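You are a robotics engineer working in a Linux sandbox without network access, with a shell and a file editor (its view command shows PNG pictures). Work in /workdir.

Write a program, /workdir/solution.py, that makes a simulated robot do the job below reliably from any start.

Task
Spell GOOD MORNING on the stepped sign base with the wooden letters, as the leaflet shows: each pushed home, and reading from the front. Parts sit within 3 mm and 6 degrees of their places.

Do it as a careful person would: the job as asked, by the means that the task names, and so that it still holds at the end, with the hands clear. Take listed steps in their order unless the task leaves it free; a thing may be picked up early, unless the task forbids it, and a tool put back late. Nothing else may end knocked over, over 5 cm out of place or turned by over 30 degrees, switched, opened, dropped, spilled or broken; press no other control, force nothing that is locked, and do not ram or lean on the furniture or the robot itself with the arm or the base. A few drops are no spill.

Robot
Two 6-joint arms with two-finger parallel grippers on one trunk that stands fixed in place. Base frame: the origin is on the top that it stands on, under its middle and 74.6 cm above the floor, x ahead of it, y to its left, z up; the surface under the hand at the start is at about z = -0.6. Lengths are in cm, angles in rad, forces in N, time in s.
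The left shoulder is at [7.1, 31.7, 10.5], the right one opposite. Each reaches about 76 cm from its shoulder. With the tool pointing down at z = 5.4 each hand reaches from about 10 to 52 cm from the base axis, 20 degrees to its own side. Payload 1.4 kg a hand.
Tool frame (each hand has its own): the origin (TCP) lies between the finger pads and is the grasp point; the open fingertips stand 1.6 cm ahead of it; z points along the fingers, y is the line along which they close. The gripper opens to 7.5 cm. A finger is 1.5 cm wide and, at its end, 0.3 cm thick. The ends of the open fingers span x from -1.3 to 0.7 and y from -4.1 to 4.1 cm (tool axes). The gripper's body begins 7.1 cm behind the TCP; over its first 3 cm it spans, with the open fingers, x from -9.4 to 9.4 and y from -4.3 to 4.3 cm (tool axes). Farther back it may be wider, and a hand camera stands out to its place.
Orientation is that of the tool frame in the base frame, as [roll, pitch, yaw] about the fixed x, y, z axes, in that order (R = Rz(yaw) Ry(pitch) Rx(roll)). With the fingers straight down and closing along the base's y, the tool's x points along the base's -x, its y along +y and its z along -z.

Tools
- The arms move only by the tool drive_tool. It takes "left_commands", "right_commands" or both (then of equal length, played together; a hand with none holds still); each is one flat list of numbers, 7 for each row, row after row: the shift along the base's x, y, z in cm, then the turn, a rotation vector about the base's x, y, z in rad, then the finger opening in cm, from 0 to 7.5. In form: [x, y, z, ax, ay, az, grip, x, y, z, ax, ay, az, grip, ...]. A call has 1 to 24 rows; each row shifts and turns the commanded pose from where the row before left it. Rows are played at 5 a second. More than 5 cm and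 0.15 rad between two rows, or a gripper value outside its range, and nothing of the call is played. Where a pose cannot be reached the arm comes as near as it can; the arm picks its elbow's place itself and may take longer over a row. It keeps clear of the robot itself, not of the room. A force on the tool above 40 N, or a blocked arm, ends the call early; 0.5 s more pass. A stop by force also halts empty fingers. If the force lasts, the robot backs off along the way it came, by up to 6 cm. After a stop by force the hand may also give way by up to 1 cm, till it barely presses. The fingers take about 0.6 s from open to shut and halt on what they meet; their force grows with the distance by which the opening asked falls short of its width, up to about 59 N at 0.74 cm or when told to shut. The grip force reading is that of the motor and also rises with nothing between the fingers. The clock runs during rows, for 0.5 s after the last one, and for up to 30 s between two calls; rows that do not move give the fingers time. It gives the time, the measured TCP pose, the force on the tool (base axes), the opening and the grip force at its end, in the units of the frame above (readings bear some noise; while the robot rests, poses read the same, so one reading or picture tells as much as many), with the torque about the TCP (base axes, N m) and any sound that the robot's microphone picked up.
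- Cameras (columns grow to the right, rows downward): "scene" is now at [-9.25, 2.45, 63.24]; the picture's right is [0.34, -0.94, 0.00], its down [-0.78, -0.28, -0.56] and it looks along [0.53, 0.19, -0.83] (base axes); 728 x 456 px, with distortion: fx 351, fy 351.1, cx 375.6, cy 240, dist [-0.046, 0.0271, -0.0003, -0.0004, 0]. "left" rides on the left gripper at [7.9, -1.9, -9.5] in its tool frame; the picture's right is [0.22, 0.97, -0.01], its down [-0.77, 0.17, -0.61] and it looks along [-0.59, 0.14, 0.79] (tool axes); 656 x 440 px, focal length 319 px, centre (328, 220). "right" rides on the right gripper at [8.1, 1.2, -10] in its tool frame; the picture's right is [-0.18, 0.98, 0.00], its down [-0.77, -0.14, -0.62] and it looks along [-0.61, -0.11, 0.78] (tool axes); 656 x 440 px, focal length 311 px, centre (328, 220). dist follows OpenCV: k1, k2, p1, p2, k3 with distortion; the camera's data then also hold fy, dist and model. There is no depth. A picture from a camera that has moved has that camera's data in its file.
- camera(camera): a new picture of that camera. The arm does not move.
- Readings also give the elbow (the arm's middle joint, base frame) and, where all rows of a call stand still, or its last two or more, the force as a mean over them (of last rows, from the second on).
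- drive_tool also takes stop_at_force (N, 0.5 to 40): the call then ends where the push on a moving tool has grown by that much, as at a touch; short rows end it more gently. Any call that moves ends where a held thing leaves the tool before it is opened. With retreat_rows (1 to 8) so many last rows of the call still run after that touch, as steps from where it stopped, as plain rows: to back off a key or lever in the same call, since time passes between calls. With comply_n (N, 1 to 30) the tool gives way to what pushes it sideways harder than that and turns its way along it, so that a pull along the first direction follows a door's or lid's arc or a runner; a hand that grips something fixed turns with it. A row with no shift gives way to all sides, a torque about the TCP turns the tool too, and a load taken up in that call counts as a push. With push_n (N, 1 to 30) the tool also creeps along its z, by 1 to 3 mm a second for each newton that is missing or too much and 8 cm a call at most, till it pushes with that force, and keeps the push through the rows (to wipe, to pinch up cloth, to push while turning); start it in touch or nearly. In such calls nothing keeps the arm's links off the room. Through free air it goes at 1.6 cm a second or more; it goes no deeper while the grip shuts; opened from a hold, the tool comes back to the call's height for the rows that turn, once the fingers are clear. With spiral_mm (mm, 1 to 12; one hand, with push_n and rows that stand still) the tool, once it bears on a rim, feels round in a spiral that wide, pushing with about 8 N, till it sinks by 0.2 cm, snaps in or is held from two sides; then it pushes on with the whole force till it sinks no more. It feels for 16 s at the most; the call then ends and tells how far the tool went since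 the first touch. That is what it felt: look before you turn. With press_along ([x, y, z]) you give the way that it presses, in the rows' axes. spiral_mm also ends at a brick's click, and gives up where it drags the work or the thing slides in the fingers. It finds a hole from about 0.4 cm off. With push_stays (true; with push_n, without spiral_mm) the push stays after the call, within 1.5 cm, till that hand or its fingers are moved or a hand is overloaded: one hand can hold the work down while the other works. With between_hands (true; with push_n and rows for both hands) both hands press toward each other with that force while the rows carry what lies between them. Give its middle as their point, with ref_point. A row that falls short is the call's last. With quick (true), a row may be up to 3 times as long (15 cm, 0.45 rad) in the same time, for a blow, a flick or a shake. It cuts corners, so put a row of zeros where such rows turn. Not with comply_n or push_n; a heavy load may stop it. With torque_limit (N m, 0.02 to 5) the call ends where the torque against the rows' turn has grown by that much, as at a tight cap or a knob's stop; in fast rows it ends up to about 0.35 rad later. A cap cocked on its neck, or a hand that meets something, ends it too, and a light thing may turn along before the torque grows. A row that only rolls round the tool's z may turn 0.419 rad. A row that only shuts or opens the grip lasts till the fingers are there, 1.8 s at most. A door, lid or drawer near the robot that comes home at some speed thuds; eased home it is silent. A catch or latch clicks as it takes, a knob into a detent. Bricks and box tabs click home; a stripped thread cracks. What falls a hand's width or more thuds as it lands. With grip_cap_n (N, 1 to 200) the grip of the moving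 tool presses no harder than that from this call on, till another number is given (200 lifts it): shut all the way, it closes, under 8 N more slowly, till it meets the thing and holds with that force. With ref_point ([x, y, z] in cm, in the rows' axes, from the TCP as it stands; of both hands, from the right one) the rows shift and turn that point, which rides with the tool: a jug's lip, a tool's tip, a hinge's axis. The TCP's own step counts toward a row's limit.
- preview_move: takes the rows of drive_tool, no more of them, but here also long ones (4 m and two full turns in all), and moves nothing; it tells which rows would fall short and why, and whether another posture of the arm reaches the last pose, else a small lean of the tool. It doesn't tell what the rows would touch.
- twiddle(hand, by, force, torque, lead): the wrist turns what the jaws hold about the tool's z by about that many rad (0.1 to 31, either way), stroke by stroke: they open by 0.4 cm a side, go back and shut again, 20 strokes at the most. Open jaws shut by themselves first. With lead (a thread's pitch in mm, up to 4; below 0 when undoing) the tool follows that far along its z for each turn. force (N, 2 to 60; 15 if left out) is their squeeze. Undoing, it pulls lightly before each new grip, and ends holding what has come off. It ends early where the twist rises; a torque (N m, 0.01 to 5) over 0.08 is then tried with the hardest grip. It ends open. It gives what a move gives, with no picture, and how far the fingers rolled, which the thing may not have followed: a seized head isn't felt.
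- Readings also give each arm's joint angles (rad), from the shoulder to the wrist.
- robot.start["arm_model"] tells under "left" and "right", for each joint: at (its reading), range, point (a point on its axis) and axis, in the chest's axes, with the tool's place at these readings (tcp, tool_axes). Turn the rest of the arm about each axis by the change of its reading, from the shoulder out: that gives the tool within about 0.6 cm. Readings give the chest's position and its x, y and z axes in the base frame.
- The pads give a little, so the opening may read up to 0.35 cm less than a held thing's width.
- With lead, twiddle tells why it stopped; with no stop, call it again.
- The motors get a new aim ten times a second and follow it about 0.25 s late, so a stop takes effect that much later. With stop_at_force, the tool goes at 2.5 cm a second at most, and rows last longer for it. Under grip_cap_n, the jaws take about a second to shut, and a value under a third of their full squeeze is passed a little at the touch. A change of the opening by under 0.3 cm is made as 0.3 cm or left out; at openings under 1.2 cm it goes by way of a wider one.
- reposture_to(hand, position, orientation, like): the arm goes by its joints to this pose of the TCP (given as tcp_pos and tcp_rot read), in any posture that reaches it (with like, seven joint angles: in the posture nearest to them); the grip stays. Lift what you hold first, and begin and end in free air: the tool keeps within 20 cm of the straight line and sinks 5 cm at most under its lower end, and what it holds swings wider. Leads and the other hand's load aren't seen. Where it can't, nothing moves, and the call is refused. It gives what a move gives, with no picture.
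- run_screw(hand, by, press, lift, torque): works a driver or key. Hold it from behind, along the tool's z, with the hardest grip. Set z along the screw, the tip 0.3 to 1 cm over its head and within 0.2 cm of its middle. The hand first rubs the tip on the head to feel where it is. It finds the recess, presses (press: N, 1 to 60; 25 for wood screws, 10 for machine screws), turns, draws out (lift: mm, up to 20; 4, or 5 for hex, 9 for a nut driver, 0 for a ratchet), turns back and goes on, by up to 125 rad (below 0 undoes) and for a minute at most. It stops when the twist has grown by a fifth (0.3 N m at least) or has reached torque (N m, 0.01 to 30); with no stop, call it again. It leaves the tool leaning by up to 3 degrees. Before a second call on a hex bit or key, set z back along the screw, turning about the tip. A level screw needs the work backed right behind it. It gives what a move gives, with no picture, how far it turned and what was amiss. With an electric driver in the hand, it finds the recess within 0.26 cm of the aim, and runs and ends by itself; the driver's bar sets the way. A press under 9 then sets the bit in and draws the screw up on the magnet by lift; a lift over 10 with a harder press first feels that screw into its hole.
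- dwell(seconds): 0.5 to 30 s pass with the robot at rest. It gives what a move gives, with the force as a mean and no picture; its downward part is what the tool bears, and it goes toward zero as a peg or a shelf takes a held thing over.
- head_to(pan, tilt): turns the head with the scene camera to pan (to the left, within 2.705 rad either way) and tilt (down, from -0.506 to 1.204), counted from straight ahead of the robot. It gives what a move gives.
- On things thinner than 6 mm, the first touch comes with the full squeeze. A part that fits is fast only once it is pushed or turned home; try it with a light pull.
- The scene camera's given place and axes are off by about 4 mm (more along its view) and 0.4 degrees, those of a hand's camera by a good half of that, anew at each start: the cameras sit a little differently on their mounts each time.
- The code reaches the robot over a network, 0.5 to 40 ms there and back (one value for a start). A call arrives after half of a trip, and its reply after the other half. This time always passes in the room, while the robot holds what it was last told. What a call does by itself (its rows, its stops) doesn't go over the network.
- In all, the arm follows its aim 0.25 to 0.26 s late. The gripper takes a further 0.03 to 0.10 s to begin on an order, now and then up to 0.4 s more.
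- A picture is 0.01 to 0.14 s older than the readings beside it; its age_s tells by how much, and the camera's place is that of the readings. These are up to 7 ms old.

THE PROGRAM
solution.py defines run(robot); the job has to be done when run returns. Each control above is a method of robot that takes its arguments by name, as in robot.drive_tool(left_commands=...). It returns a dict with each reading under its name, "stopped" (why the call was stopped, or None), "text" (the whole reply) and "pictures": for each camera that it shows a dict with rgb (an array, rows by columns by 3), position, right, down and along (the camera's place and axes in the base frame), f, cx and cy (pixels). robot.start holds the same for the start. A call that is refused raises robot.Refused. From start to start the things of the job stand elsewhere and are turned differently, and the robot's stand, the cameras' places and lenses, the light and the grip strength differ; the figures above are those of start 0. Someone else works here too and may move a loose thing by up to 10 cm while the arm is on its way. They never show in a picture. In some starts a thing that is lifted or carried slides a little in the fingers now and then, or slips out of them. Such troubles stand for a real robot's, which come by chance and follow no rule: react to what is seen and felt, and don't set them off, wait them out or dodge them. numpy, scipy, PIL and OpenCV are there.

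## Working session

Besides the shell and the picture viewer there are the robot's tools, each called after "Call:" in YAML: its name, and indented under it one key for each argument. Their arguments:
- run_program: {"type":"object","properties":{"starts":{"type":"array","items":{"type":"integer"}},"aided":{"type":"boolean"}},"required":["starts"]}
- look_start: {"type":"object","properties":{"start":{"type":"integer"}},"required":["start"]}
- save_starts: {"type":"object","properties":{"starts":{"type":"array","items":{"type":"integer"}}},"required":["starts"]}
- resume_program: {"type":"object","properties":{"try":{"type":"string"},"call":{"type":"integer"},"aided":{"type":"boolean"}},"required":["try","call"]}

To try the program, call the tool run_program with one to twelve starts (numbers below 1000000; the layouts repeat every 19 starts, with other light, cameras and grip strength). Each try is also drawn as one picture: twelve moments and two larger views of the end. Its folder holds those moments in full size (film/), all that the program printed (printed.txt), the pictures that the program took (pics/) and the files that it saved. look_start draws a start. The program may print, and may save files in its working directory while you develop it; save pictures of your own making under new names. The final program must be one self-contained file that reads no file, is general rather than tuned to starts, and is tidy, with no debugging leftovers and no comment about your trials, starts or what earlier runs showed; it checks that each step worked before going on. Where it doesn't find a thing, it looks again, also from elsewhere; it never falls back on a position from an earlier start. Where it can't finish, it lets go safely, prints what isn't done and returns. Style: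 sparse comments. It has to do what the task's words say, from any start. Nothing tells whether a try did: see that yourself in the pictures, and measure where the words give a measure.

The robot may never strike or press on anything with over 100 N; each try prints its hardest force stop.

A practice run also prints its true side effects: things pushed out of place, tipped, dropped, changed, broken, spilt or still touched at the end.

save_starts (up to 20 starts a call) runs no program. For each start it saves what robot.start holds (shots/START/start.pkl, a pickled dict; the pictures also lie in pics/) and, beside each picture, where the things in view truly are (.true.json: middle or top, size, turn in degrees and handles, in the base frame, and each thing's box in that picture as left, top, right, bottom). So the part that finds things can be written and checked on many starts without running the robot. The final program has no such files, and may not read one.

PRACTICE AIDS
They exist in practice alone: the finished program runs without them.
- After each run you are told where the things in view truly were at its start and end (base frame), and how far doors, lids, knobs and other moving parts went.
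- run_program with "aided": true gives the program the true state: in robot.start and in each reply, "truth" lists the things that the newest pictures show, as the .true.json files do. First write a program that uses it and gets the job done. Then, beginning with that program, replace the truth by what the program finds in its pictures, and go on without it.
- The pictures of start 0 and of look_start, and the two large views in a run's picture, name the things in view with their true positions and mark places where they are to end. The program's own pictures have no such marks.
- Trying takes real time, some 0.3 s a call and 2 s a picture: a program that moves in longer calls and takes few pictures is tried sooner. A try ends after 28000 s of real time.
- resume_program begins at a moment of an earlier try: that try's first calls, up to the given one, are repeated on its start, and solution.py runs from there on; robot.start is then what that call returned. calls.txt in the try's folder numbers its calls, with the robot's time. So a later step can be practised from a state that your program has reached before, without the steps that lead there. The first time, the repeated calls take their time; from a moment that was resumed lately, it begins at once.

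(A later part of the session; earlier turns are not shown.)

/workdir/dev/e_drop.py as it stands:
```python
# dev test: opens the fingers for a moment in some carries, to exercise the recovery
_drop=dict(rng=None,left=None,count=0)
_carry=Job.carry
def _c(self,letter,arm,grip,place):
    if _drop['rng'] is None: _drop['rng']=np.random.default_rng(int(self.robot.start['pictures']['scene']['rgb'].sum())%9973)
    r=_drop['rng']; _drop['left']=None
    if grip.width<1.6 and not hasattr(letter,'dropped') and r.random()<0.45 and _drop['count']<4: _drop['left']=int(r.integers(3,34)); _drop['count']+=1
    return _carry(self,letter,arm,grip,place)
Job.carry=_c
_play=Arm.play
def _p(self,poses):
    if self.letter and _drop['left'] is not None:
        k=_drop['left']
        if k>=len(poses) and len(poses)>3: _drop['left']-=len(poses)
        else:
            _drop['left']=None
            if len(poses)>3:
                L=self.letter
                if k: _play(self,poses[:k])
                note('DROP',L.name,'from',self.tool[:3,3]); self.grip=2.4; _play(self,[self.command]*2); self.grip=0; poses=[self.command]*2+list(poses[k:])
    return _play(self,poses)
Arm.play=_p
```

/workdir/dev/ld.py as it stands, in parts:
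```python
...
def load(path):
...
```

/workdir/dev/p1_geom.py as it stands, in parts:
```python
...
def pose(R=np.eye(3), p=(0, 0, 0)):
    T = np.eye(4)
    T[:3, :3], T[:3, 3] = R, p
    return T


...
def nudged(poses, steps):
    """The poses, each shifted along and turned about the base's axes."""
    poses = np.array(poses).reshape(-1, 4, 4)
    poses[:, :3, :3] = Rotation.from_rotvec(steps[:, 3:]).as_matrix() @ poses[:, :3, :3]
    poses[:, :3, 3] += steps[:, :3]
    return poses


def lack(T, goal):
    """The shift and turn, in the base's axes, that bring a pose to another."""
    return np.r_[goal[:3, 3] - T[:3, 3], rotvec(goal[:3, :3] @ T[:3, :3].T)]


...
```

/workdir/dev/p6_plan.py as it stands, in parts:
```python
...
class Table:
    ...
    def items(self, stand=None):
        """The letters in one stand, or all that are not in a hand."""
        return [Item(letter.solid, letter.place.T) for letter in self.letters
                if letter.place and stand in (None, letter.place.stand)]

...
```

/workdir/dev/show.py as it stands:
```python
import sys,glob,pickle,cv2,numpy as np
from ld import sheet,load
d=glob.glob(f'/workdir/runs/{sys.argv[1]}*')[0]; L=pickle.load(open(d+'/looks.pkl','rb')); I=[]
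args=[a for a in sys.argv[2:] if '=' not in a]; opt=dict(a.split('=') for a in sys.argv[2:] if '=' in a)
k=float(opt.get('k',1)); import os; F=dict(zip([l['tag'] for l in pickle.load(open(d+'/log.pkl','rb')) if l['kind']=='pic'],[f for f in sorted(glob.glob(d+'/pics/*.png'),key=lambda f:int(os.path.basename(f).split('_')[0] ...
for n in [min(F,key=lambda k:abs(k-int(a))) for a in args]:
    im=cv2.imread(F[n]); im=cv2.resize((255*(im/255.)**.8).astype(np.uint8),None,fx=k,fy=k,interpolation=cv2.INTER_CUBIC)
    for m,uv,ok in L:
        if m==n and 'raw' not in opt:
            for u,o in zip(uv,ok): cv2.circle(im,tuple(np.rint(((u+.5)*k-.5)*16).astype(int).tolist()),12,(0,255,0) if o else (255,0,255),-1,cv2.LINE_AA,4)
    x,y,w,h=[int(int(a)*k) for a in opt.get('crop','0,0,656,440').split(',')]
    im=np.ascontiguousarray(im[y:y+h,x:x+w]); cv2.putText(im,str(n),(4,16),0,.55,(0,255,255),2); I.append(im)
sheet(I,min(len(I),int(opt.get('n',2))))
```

```bash
cd /workdir && grep -E "scale|DROP|LOOSE|CARRY" runs/016_start27/notes.txt | tr -s ' ' | cut -c1-150 | head -32;  grep "read" runs/016_start27/notes.txt | head -3
```

```text
[7] scale 0.934 height -0.976 [array([31.71 , 3.52 , -1.563]), array([ 27.089, -30.441, -2.367]), array([31.485, 38.014, -1.498])]
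[18] CARRY G left w 1.3 axis [ 0.149 0. -0.989] from (2, 2) to (0, 0, 0)
[40] CARRY O right w 1.3 axis [-0.435 0. -0.9 ] from (1, 1) to (0, 1, 0)
[64] CARRY O right w 1.3 axis [-0.296 0. -0.955] from (1, 0) to (0, 2, 0)
[72] DROP O from [ 39.518 -12.63 18.954]
[77] scale 0.934 height -0.976 [array([31.71 , 3.52 , -1.563]), array([ 27.089, -30.441, -2.367]), array([31.485, 38.014, -1.498])]
[82] LOOSE O 0.870 middle [ 34.167 -17.521 0.108] normal [ 0.049 -0.115 0.992] up [ 0.804 -0.585 -0.108]
[82] CARRY O right w 3.6 axis [-0. -0.867 -0.498] from None to (0, 3, 1)
[113] CARRY O left w 1.3 axis [-0.296 0. -0.955] from (0, 3) to (0, 2, 1)
[123] DROP O from [34.801 -3.584 14.673]
[128] scale 0.934 height -0.976 [array([31.71 , 3.52 , -1.563]), array([ 27.089, -30.441, -2.367]), array([31.485, 38.014, -1.498])]
[131] CARRY O left w 1.3 axis [ 0.296 0. -0.955] from (0, 3) to (0, 2, 0)
[151] CARRY D left w 1.3 axis [ 0.296 0. -0.955] from (2, 0) to (0, 3, 0)
[174] CARRY M right w 1.3 axis [-0.149 0. -0.989] from (1, 7) to (0, 10, 0)
[376] scale 0.934 height -0.976 [array([31.71 , 3.52 , -1.563]), array([ 27.089, -30.441, -2.367]), array([31.485, 38.014, -1.498])]
[376] CARRY M right w 1.3 axis [-0.149 0. -0.989] from None to (0, 9, 0)
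[564] scale 0.934 height -0.976 [array([31.71 , 3.52 , -1.563]), array([ 27.089, -30.441, -2.367]), array([31.485, 38.014, -1.498])]
[564] CARRY M right w 1.3 axis [-0.149 0. -0.989] from None to (0, 7, 0)
[752] scale 0.934 height -0.976 [array([31.71 , 3.52 , -1.563]), array([ 27.089, -30.441, -2.367]), array([31.485, 38.014, -1.498])]
[752] CARRY M right w 1.3 axis [-0.149 0. -0.989] from None to (0, 8, 0)
[941] scale 0.934 height -0.976 [array([31.71 , 3.52 , -1.563]), array([ 27.089, -30.441, -2.367]), array([31.485, 38.014, -1.498])]
[941] CARRY M right w 1.3 axis [-0.149 0. -0.989] from None to (0, 6, 0)
[1119] scale 0.934 height -0.976 [array([31.71 , 3.52 , -1.563]), array([ 27.089, -30.441, -2.367]), array([31.485, 38.014, -1.498])]
[1119] CARRY M right w 1.3 axis [-0.149 0. -0.989] from None to (1, 0, 0)
[1310] scale 0.934 height -0.976 [array([31.71 , 3.52 , -1.563]), array([ 27.089, -30.441, -2.367]), array([31.485, 38.014, -1.498])]
[1310] CARRY M right w 1.3 axis [-0.149 0. -0.989] from None to (1, 1, 0)
[1498] scale 0.934 height -0.976 [array([31.71 , 3.52 , -1.563]), array([ 27.089, -30.441, -2.367]), array([31.485, 38.014, -1.498])]
[1498] CARRY M right w 1.3 axis [-0.149 0. -0.989] from None to (1, 5, 0)
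[1686] scale 0.934 height -0.976 [array([31.71 , 3.52 , -1.563]), array([ 27.089, -30.441, -2.367]), array([31.485, 38.014, -1.498])]
[1686] CARRY M right w 1.3 axis [-0.149 0. -0.989] from None to (0, 10, 0)
[1820] CARRY M left w 1.3 axis [ 0.296 0. -0.955] from (0, 10) to (0, 4, 0)
[1844] CARRY O left w 1.3 axis [ 0. 0. -1.] from (2, 6) to (0, 5, 1)
[10] read OOnVG.NM. [0.02 0.2  0.29 0.48 0.1  0.93 0.03 0.01 0.22]
[12] read OOnVG.NM. [0.15 0.36 0.29 0.89 0.2  1.56 0.2  0.29 0.95]
[16] read dAGIE.O.R [0.19 0.39 0.02 0.5  0.18 0.22 0.09 0.95 0.15]
```

```bash
cd /workdir && awk '/^\[174\] CARRY/{f=1} f{print; if(++n>38) exit}' runs/016_start27/notes.txt | tr -s ' ' | cut -c1-150; python3 - <<'E'
import pickle
L=pickle.load(open('/workdir/runs/016_start27/log.pkl','rb'))
for e in L:
    if e['kind']=='move' and 'reach' in e['o']['text']: print(e['n'],[l for l in e['o']['text'].split('\n') if 'reach' in l])
E
```

```text
[174] CARRY M right w 1.3 axis [-0.149 0. -0.989] from (1, 7) to (0, 10, 0)
[174] path margin 0.595
[176] path margin 3.941
[179] look r m 0.72 n 982 surprise [ 0.236 -0.111 -0.083 -0.002 0.003 0. ]
[181] look r m 0.78 n 829 surprise [ 0.073 -0.003 -0.018 0.001 -0.001 0.003]
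[181] pick off [-0.243 0.079 -0.688 0.002 -0.003 -0. ]
[182] pick off [-0.189 0.059 -0.666 0.003 -0.001 0.003]
[183] pick off [-0.189 0.059 -0.666 0.003 -0.001 0.003]
[184] pick off [-0.189 0.059 -0.666 0.003 -0.001 0.003]
[185] pick off [-0.189 0.059 -0.666 0.003 -0.001 0.003]
[187] closed 1.240
[188] look r m 0.83 n 548 surprise [-0.029 0.054 0.004 -0.003 -0.002 -0.005] held 0.61 151 [-0.001 0.091 0.007 -0.001 -0.001 -0.007]
[188] hold [-0.015 0.091 -0.635 -0.001 -0.003 -0.007]
[189] path margin 1.314
[191] look r m 0.66 n 392 surprise [ 0.048 0.026 -0.014 0.005 0.012 0.002] held 0.56 152 [ 0. -0. 0. -0. -0. 0.]
[191] SLID? 0.561 0.697 [ 0.101 0.01 -0.11 -0. 0.002 -0.002]
[193] look r m 0.74 n 117 surprise [ 0.062 0.006 0.137 -0.002 0. 0. ] held 0.71 154 [ 0. -0. 0. -0. 0. 0.]
[193] enter [ 0.002 0.094 3.25 0.003 -0.002 -0.008] lag 1.199 (0, 0)
[194] enter [-0.108 -0.004 3.249 0.003 -0.002 -0.005] lag 1.200 (0, 0)
[195] enter [ 0.063 -0.07 3.014 -0.004 0. 0.002] lag 0.960 (0, 0)
[196] enter [ 0.014 -0.059 2.882 -0.002 0.001 0.002] lag 1.070 (0, 0)
[197] enter [-0.035 -0.007 2.822 -0.002 0.001 0.002] lag 1.140 (0, 0)
[198] enter [-0.035 -0.007 2.822 -0.002 0.001 0.002] lag 1.200 (0, 0)
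[199] enter [-0.094 -0.071 2.751 -0.001 0.001 0.003] lag 1.130 (0, 0)
[200] enter [-0.045 0.027 2.721 -0.001 0.003 -0.003] lag 1.170 (0, 0)
[201] enter [ 0.015 -0.017 2.582 -0.002 0. -0.005] lag 1.060 (0, 0)
[202] enter [ 0.014 -0.001 2.392 -0.003 0.003 0. ] lag 1.010 (0, 0)
[203] enter [-0.035 0.021 2.282 0.001 0.003 0.001] lag 1.090 (0, 0)
[204] enter [-0.028 -0.016 2.213 -0.001 -0.002 0.002] lag 1.130 (0, 0)
[205] enter [-0.039 0.015 2.193 0.001 -0. 0.001] lag 1.180 (0, 0)
[206] enter [-0.008 0.033 2.202 0.001 -0. 0.001] lag 1.210 (0, 0)
[207] enter [ 0.102 -0.028 2.173 -0.001 -0.002 -0. ] lag 1.170 (0, 0)
[208] enter [ 0.045 0.011 2.123 -0.003 0.001 -0.005] lag 1.150 (0, 0)
[211] look r m 0.76 n 103 surprise [ 0.033 -0.042 0.054 -0. -0. 0.002] held 0.70 154 [-0. -0. 0. 0. 0. 0.]
[211] enter [ 0.154 -0.082 3.035 -0.004 -0.006 -0.004] lag 0.693 (0, 0)
[212] enter [-0.054 0.045 2.932 0.003 -0. -0.003] lag 0.952 (0, 0)
[213] enter [ 0.035 0.036 2.672 0.001 -0. -0.005] lag 0.940 (0, 0)
[214] enter [ 0.019 -0.042 2.434 -0.001 0.001 0.002] lag 0.960 (0, 0)
[215] enter [-0.061 -0.049 2.242 0.001 0.003 0.003] lag 1.010 (0, 0)
180 ["right hand out of reach, approached as far as the arm can: row 8 (row 8: the arm would meet the robot's body; short by 0.6 cm and 0.0 rad)"]
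182 ["right hand out of reach, approached as far as the arm can: row 2 (row 2: the arm would meet the robot's body; short by 0.3 cm and 0.0 rad)"]
183 ["right hand out of reach, approached as far as the arm can: row 2 (row 2: the arm would meet the robot's body; short by 0.3 cm and 0.0 rad)"]
```

```bash
cd /workdir/dev && cat > t17.py <<'E'
from sol import *
import sys
np.set_printoptions(precision=3,suppress=True)
A=[]
for d in glob.glob('/workdir/runs/014*'):
    L=pickle.load(open(d+'/log.pkl','rb'))
    rd=lambda o,s:pose(Rotation.from_euler('xyz',o[s+'_tcp_rot']).as_matrix(),o[s+'_tcp_pos'])
    C={s:rd(L[0]['o'],s) for s in('left','right')};B=[]
    for e in L:
        if e['kind']=='move' and e['name']=='drive_tool':
            (k,r),=e['kw'].items();s=k.split('_')[0];r=np.reshape(r,(-1,7))
            for x in r: C[s]=nudged(C[s],x[None,:6])[0]
            if 5<len(r)<24 and np.abs(r[:,:3]).max()>.6: B.append(lack(rd(e['o'],s),C[s]))
    print(d[-2:],np.abs(B).max(0),np.mean(B,0)[:3]);A+=B
print(np.percentile(np.abs(A),[50,90,99],axis=0))
E
python3 t17.py; cd ..; for s in 20 24 26; do echo == $s; grep -E "DROP|LOOSE|TROUBLE|CARRY.*None" runs/016_start$s/notes.txt | tr -s ' ' | cut -c1-130 | head -30; done
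```

```text
65 [0.307 0.265 0.493 0.009 0.012 0.009] [-0.01   0.027  0.007]
54 [0.376 0.258 0.684 0.011 0.014 0.012] [-0.052  0.018  0.112]
68 [0.181 0.3   0.601 0.009 0.014 0.008] [0.015 0.011 0.094]
59 [0.282 0.446 0.485 0.011 0.015 0.009] [0.023 0.089 0.023]
56 [0.212 0.356 0.577 0.01  0.011 0.01 ] [ 0.018  0.051 -0.029]
53 [0.299 0.335 0.594 0.013 0.014 0.01 ] [-0.046 -0.03   0.154]
52 [0.462 0.275 0.652 0.014 0.012 0.011] [-0.095 -0.042  0.069]
60 [0.256 0.285 0.688 0.015 0.013 0.01 ] [-0.021 -0.039  0.083]
57 [0.227 0.32  0.504 0.012 0.012 0.009] [-0.028  0.061  0.075]
55 [0.466 0.334 0.625 0.011 0.012 0.012] [-0.129 -0.01   0.043]
[[0.069 0.074 0.162 0.003 0.004 0.002]
 [0.18  0.188 0.387 0.007 0.008 0.007]
 [0.324 0.294 0.593 0.011 0.012 0.01 ]]
== 20
[27] DROP G from [40.505 -4.488 18.573]
[29] TROUBLE the G has slipped out of the fingers
[37] LOOSE G 0.726 middle [41.025 -4.272 2.667] normal [-0.99 -0.141 0.005] up [ 0.009 -0.024 1. ]
[39] LOOSE G 0.852 middle [41.127 -4.262 2.681] normal [-0.99 -0.139 0.008] up [ 0.008 -0.002 1. ]
[39] CARRY G left w 1.3 axis [-0.296 0. -0.955] from None to (0, 0, 0)
[52] DROP G from [40.037 10.879 18.754]
[54] TROUBLE the G has slipped out of the fingers
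[62] LOOSE G 0.410 middle [38.048 13.093 1.969] normal [ 0.203 -0.152 0.967] up [0.035 0.988 0.148]
[65] LOOSE G 0.450 middle [39.652 15.717 1.604] normal [-0.326 -0.063 0.943] up [0.115 0.988 0.106]
[67] LOOSE G 0.455 middle [37.817 12.391 2.718] normal [ 0.51 -0.015 0.86 ] up [ 0.067 0.998 -0.023]
[67] LOOSE G 0.341 middle [54.372 24.758 0.074] normal [-0.883 0.417 -0.215] up [-0.373 -0.348 0.86 ]
[70] LOOSE G 0.666 middle [42.147 11.724 1.187] normal [0.076 0.08 0.994] up [-0.016 0.997 -0.079]
[101] DROP O from [ 27.222 -17.25 12.699]
[103] TROUBLE the O has slipped out of the fingers
[116] LOOSE G 0.665 middle [43.092 17.291 1.804] normal [ 0.051 -0.214 0.976] up [0.217 0.956 0.198]
[118] LOOSE G 0.440 middle [39.501 13.078 1.291] normal [-0.487 0.408 0.772] up [ 0.158 0.911 -0.381]
[126] DROP O from [22.471 56.028 18.445]
[128] TROUBLE the O has slipped out of the fingers
[136] LOOSE G 0.669 middle [43.022 17.229 1.861] normal [ 0.06 -0.219 0.974] up [0.212 0.956 0.202]
[138] LOOSE O 0.526 middle [39.132 13.042 1.777] normal [ 0.526 -0.235 -0.817] up [ 0.004 0.962 -0.274]
[141] LOOSE O 0.864 middle [22.43 56.017 4.84 ] normal [ 0.981 -0.191 0.005] up [-0.014 -0.047 0.999]
[144] LOOSE O 0.667 middle [22.055 56.214 4.211] normal [-0.963 0.268 0.005] up [0.022 0.06 0.998]
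[144] CARRY O left w 1.3 axis [ 0.296 0. -0.955] from None to (0, 2, 0)
[253] TROUBLE the O does not go into the slot
[262] LOOSE G 0.667 middle [43.617 12.685 1.187] normal [-0.848 -0.514 0.131] up [-0.464 0.838 0.287]
[267] CARRY O left w 1.3 axis [ 0.296 0. -0.955] from None to (2, 6, 1)
[437] TROUBLE the O does not go into the slot
[446] LOOSE G 0.592 middle [43.907 11.557 1.393] normal [-0.121 0.068 0.99 ] up [ 0.417 0.909 -0.011]
[448] LOOSE G 0.443 middle [43.911 12.802 1.173] normal [-0.003 -0.001 1. ] up [-0.129 0.992 0.001]
[452] LOOSE G 0.633 middle [43.991 16.005 1.74 ] normal [-0.995 -0.097 0.021] up [-0.067 0.814 0.577]
== 24
[28] DROP G from [39.73 24.537 18.499]
[30] TROUBLE the G has slipped out of the fingers
[38] LOOSE G 0.800 middle [32.766 23.794 1.289] normal [0.046 0.868 0.494] up [-0.991 0.102 -0.088]
[40] LOOSE G 0.770 middle [32.593 23.716 1.219] normal [0.036 0.867 0.498] up [-0.991 0.096 -0.095]
[50] DROP O from [35.854 31.755 18.706]
[52] TROUBLE the O has slipped out of the fingers
[60] LOOSE O 0.487 middle [29.92 28.335 3.098] normal [ 0.893 -0.449 0.002] up [-0.448 -0.89 0.085]
[60] LOOSE G 0.657 middle [32.748 23.787 1.231] normal [0.047 0.866 0.498] up [-0.991 0.102 -0.084]
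[62] LOOSE G 0.646 middle [32.634 23.823 1.348] normal [0.032 0.869 0.494] up [-0.991 0.09 -0.094]
[64] LOOSE O 0.760 middle [29.733 28.204 3.049] normal [-0.881 0.473 -0.009] up [-0.47 -0.878 -0.087]
[66] LOOSE O 0.602 middle [30.864 28.023 2.199] normal [-0.882 0.47 -0.041] up [-0.466 -0.882 -0.073]
[66] LOOSE O 0.716 middle [29.609 28.224 3.177] normal [-0.878 0.478 -0.022] up [-0.474 -0.876 -0.092]
[66] CARRY O left w 1.4 axis [-0.682 0. -0.732] from None to (0, 9, 1)
[76] DROP O from [28.999 25.428 14.888]
[78] TROUBLE the O has slipped out of the fingers
[86] LOOSE G 0.397 middle [29.439 23.878 0.906] normal [-0.446 0.51 0.735] up [-0.878 -0.092 -0.469]
[89] LOOSE O 0.746 middle [28.79 23.613 1.934] normal [-0.691 0.443 0.571] up [-0.707 -0.247 -0.663]
[91] LOOSE O 0.680 middle [28.75 23.612 1.921] normal [ 0.7 -0.443 -0.56 ] up [-0.698 -0.254 -0.67 ]
[93] LOOSE G 0.435 middle [52.841 18.26 1.938] normal [-0.761 0.594 0.262] up [ 0.594 0.8 -0.089]
[93] LOOSE G 0.293 middle [53.164 4.773 1.066] normal [0.957 0.06 0.282] up [-0.251 -0.311 0.917]
[108] LOOSE G 0.631 middle [32.436 23.978 1.162] normal [-0.375 0.927 0.023] up [-0.924 -0.371 -0.091]
[110] LOOSE G 0.718 middle [32.426 23.969 1.314] normal [-0.354 0.933 -0.06 ] up [-0.93 -0.358 -0.082]
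[110] CARRY O left w 6.7 axis [-0.435 -0.9 -0. ] from None to None
[116] TROUBLE the O is not where it was seen
[125] LOOSE O 0.401 middle [30.266 23.955 0.998] normal [-0.483 0.549 0.682] up [-0.847 -0.096 -0.522]
[128] LOOSE O 0.763 middle [29.582 23.815 1.797] normal [-0.642 0.588 0.492] up [-0.744 -0.325 -0.584]
[130] LOOSE O 0.537 middle [32.666 23.845 1.094] normal [-0.383 0.923 -0.033] up [-0.919 -0.385 -0.089]
[132] LOOSE G 0.364 middle [51.712 18.9 1.784] normal [ 0.061 -0.088 -0.994] up [-0.203 -0.976 0.073]
[132] LOOSE G 0.285 middle [53.221 5.537 0.469] normal [-0.96 -0.063 -0.273] up [ 0.279 -0.123 -0.952]
[147] LOOSE G 0.645 middle [32.613 23.954 1.145] normal [-0.396 0.918 0.017] up [-0.915 -0.393 -0.091]
== 26
[26] DROP G from [40.513 15.938 19.9 ]
[28] TROUBLE the G has slipped out of the fingers
[35] LOOSE G 0.821 middle [39.315 11.502 1.019] normal [-0.258 -0.009 -0.966] up [-0.163 -0.985 0.053]
[37] LOOSE G 0.892 middle [39.374 11.436 0.968] normal [-0.194 -0.01 -0.981] up [-0.164 -0.986 0.043]
[37] CARRY G left w 6.7 axis [ 0. 1. -0.] from None to None
[66] CARRY G left w 3.9 axis [-0. 0.867 -0.498] from None to (0, 9, 0)
[149] DROP O from [ 36.525 -21.352 18.736]
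[151] TROUBLE the O has slipped out of the fingers
[159] LOOSE O 0.928 middle [ 40.827 -22.613 0.166] normal [-0.036 0.003 0.999] up [ 0.897 -0.44 0.033]
[159] CARRY O right w 3.8 axis [-0. -0.997 0.079] from None to None
[185] CARRY O left w 3.8 axis [-0. -0.867 -0.498] from None to (0, 9, 1)
[221] DROP O from [33.806 6.031 18.465]
[223] TROUBLE the O has slipped out of the fingers
[231] LOOSE O 0.895 middle [24.223 0.489 0.151] normal [-0.007 -0.003 -1. ] up [ 0.649 -0.761 -0.002]
[231] CARRY O left w 3.8 axis [-0. 0.974 0.227] from None to None
[258] CARRY O left w 3.8 axis [-0. 0.867 -0.498] from None to (0, 9, 0)
[412] TROUBLE the R has slipped out of the fingers
[420] LOOSE R 0.827 middle [ 12.285 -18.545 1.603] normal [ 0.355 -0.935 -0.009] up [-0.89 -0.335 -0.31 ]
[422] LOOSE R 0.853 middle [ 12.282 -18.559 1.644] normal [ 0.352 -0.936 -0.006] up [-0.891 -0.334 -0.307]
[422] CARRY R right w 1.4 axis [ 0.863 -0. 0.505] from None to None
[451] TROUBLE the R has to be found anew on the table
```

```bash
cd /workdir && awk '/CARRY R/{f=1} f{print; if(++n>60) exit}' runs/016_start26/notes.txt | grep -v -E "path m|choose|scene|scale" | tr -s ' ' | cut -c1-150 | head -36; cd dev; python3 show.py 016_start26 422 434 438 451 && cp ../tmp/a.png ../tmp/b.png && python3 show.py 016_start20 62 70 141 144
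```

```text
[401] CARRY R right w 1.4 axis [ 0. 0. -1.] from (1, 4) to (1, 6, 0)
[406] look r m 0.81 n 457 surprise [ 0.255 0.095 -0.006 0.002 -0.003 -0. ]
[408] look r m 0.82 n 610 surprise [0.059 0.056 0.042 0.002 0.003 0.001]
[408] pick off [-0.033 0.023 -0.058 -0.001 0.007 0.006]
[409] closed 1.330
[410] look r m 0.86 n 449 surprise [-0.032 0.012 0. 0. 0.001 0.001] held 0.74 107 [ 0.016 0.046 -0. -0.006 -0. 0.002]
[410] hold [-0.044 0.046 -0.01 -0.006 0.011 0.002]
[412] TROUBLE the R has slipped out of the fingers
[420] look r m 0.87 n 410 surprise [0.247 0.182 0.049 0.001 0.001 0.001]
[420] spot [ 12.13 -18.748 1.468] [array([ 12.014, -18.448, 1.468])]
[420] LOOSE R 0.827 middle [ 12.285 -18.545 1.603] normal [ 0.355 -0.935 -0.009] up [-0.89 -0.335 -0.31 ]
[422] look r m 0.85 n 416 surprise [ 0.036 0.004 0.003 0.001 0.002 -0.005]
[422] spot [ 12.25 -18.558 1.591] [array([ 11.931, -18.397, 1.468])]
[422] LOOSE R 0.853 middle [ 12.282 -18.559 1.644] normal [ 0.352 -0.936 -0.006] up [-0.891 -0.334 -0.307]
[422] CARRY R right w 1.4 axis [ 0.863 -0. 0.505] from None to None
[424] look r m 0.87 n 459 surprise [ 0.023 0.146 -0.011 -0. -0.003 -0.003]
[424] fresh 0.897 96 [ 14.09 -18.038 2.096 2.282 0.366 -1.736]
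[426] look r m 0.81 n 271 surprise [-0.026 0.102 0.031 0.002 -0.001 -0.001]
[426] fresh 0.730 166 [ 14.064 -17.928 2.296 2.326 0.436 -1.717]
[428] look r m 0.81 n 199 surprise [ 0.034 -0.021 0.006 0.003 0.001 -0. ]
[428] fresh 0.685 106 [ 14.065 -17.931 2.575 2.379 0.404 -1.602]
[428] pick off [ 0.057 -0.19 0.068 -0.044 0.066 -0.008]
[429] pick off [ 0.114 0.031 0.121 -0.012 0.032 -0.004]
[430] closed 1.300
[431] look r m 0.93 n 106 surprise [-0.022 -0.025 0.037 -0.002 -0.001 0.004] held 0.65 119 [-0.017 0.051 0.034 -0.001 -0.005 -0.009]
[431] hold [-0.106 0.051 -0.213 -0.002 0.025 -0.009]
[434] look r m 0.00 n 0 surprise [-0. -0. -0. 0. -0. -0.] held 0.55 119 [ 0. 0. -0. -0. -0. -0.]
[436] look r m 0.00 n 0 surprise [ 0. -0. 0. -0. -0. 0.] held 0.56 119 [ 0. 0. -0. -0. -0. -0.]
[451] look r m 0.52 n 100 surprise [-0.603 -1.099 -0.662 0.031 -0.031 0.035]
[451] seat [-18. 52. 1.478 0.548 1.501 0.548]
[451] TROUBLE the R has to be found anew on the table
[459] look l m 0.76 n 1026 surprise [ 0.107 0.074 -0.01 -0.002 0. -0.001]
[459] spot [40.615 20.404 1.468] [array([56.228, 15.721, 1.468]), array([63.897, 12.547, 1.468])]
[462] look l m 0.83 n 459 surprise [ 0.205 -0.044 -0.066 0.001 0.005 0.005]
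[462] spot [41.851 4.452 1.468] []
[465] look l m 0.85 n 921 surprise [ 0.022 0.128 0.002 -0.001 0.001 0.002]
```

View /workdir/tmp/b.png

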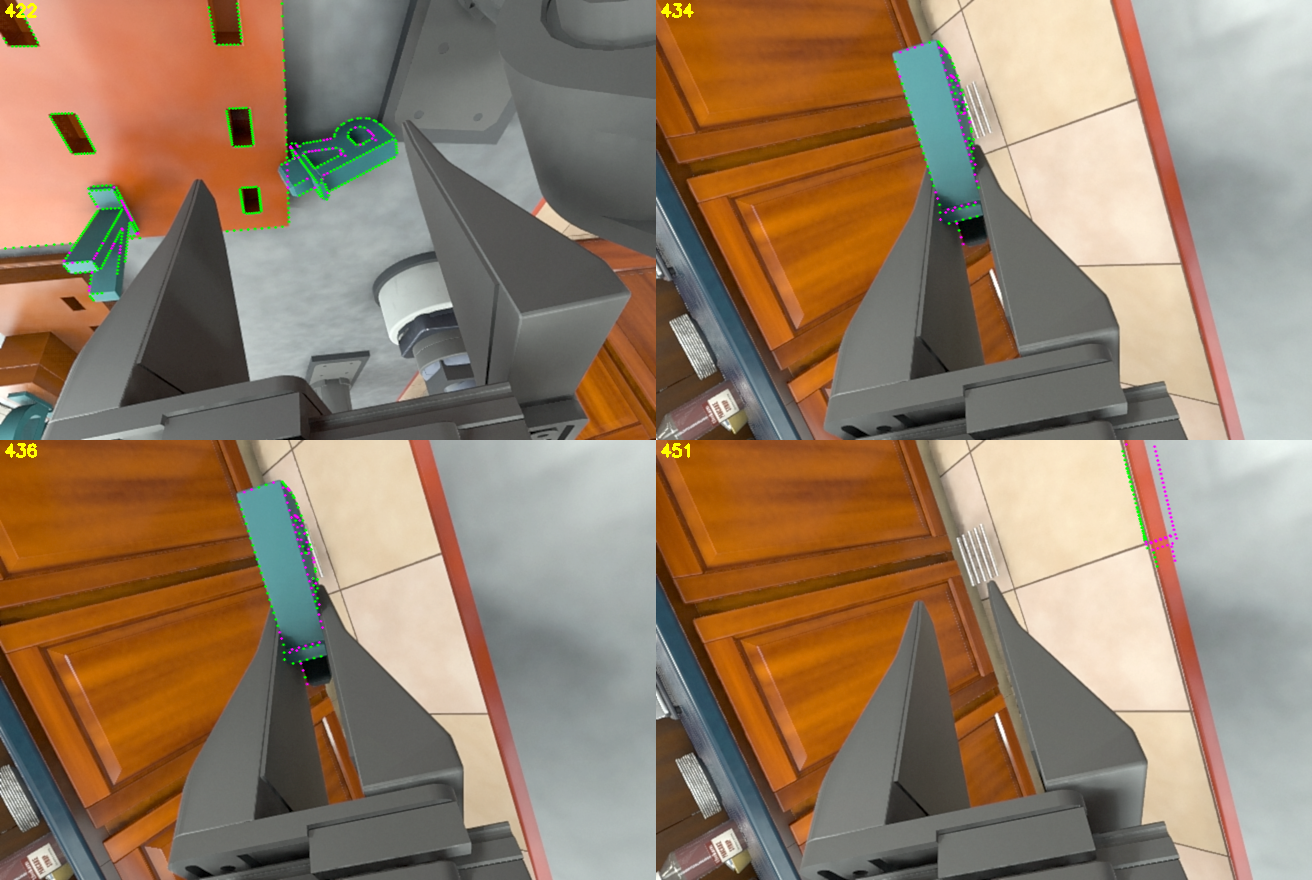

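View /workdir/tmp/a.png

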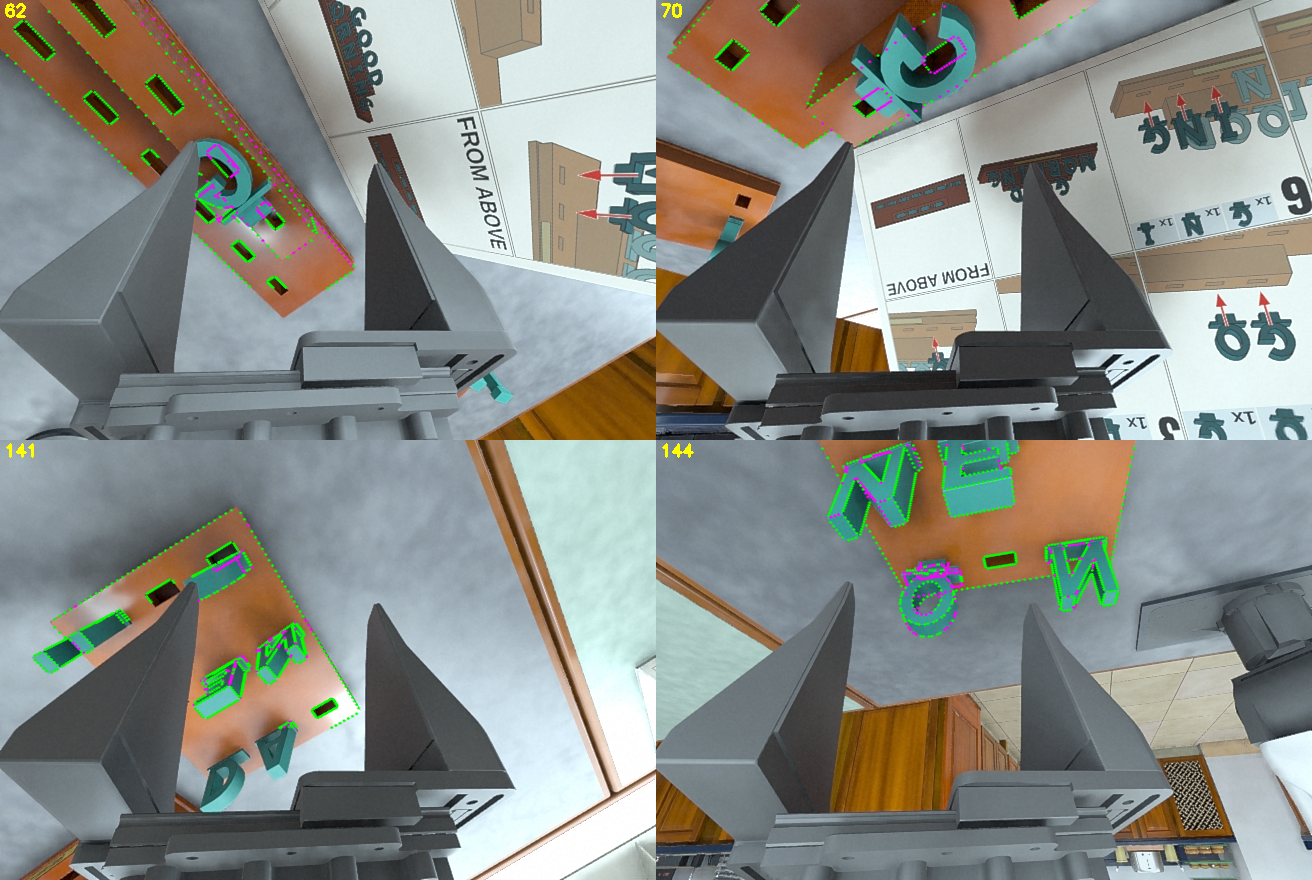

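```bash
cd /workdir; ls; ls dev; wc -l dev/p*.py dev/hooks.py dev/e_drop.py
```

```text
__pycache__
dev
pics
runs
shots
solution.py
start0
tmp
base0.py
build.sh
c.py
e1.py
e2.py
e3.py
e_drop.py
ed.py
good_014.py
hooks.py
judge.py
ld.py
m1.py
m2.py
m3.py
m4.py
m5.py
m6.py
old
p1_geom.py
p2_shapes.py
p3_vision.py
p4_arm.py
p5_survey.py
p6_plan.py
p7_job.py
replay.py
show.py
sol.py
state.py
t10.py
t11.py
t12.py
t13.py
t14.py
t15.py
t16.py
t17.py
t5.py
t6.py
t7.py
t8.py
t9.py
v0.py
x1.py
x2.py
   83 dev/p1_geom.py
  136 dev/p2_shapes.py
  240 dev/p3_vision.py
  248 dev/p4_arm.py
  221 dev/p5_survey.py
  337 dev/p6_plan.py
  420 dev/p7_job.py
   48 dev/hooks.py
   22 dev/e_drop.py
 1755 total
```

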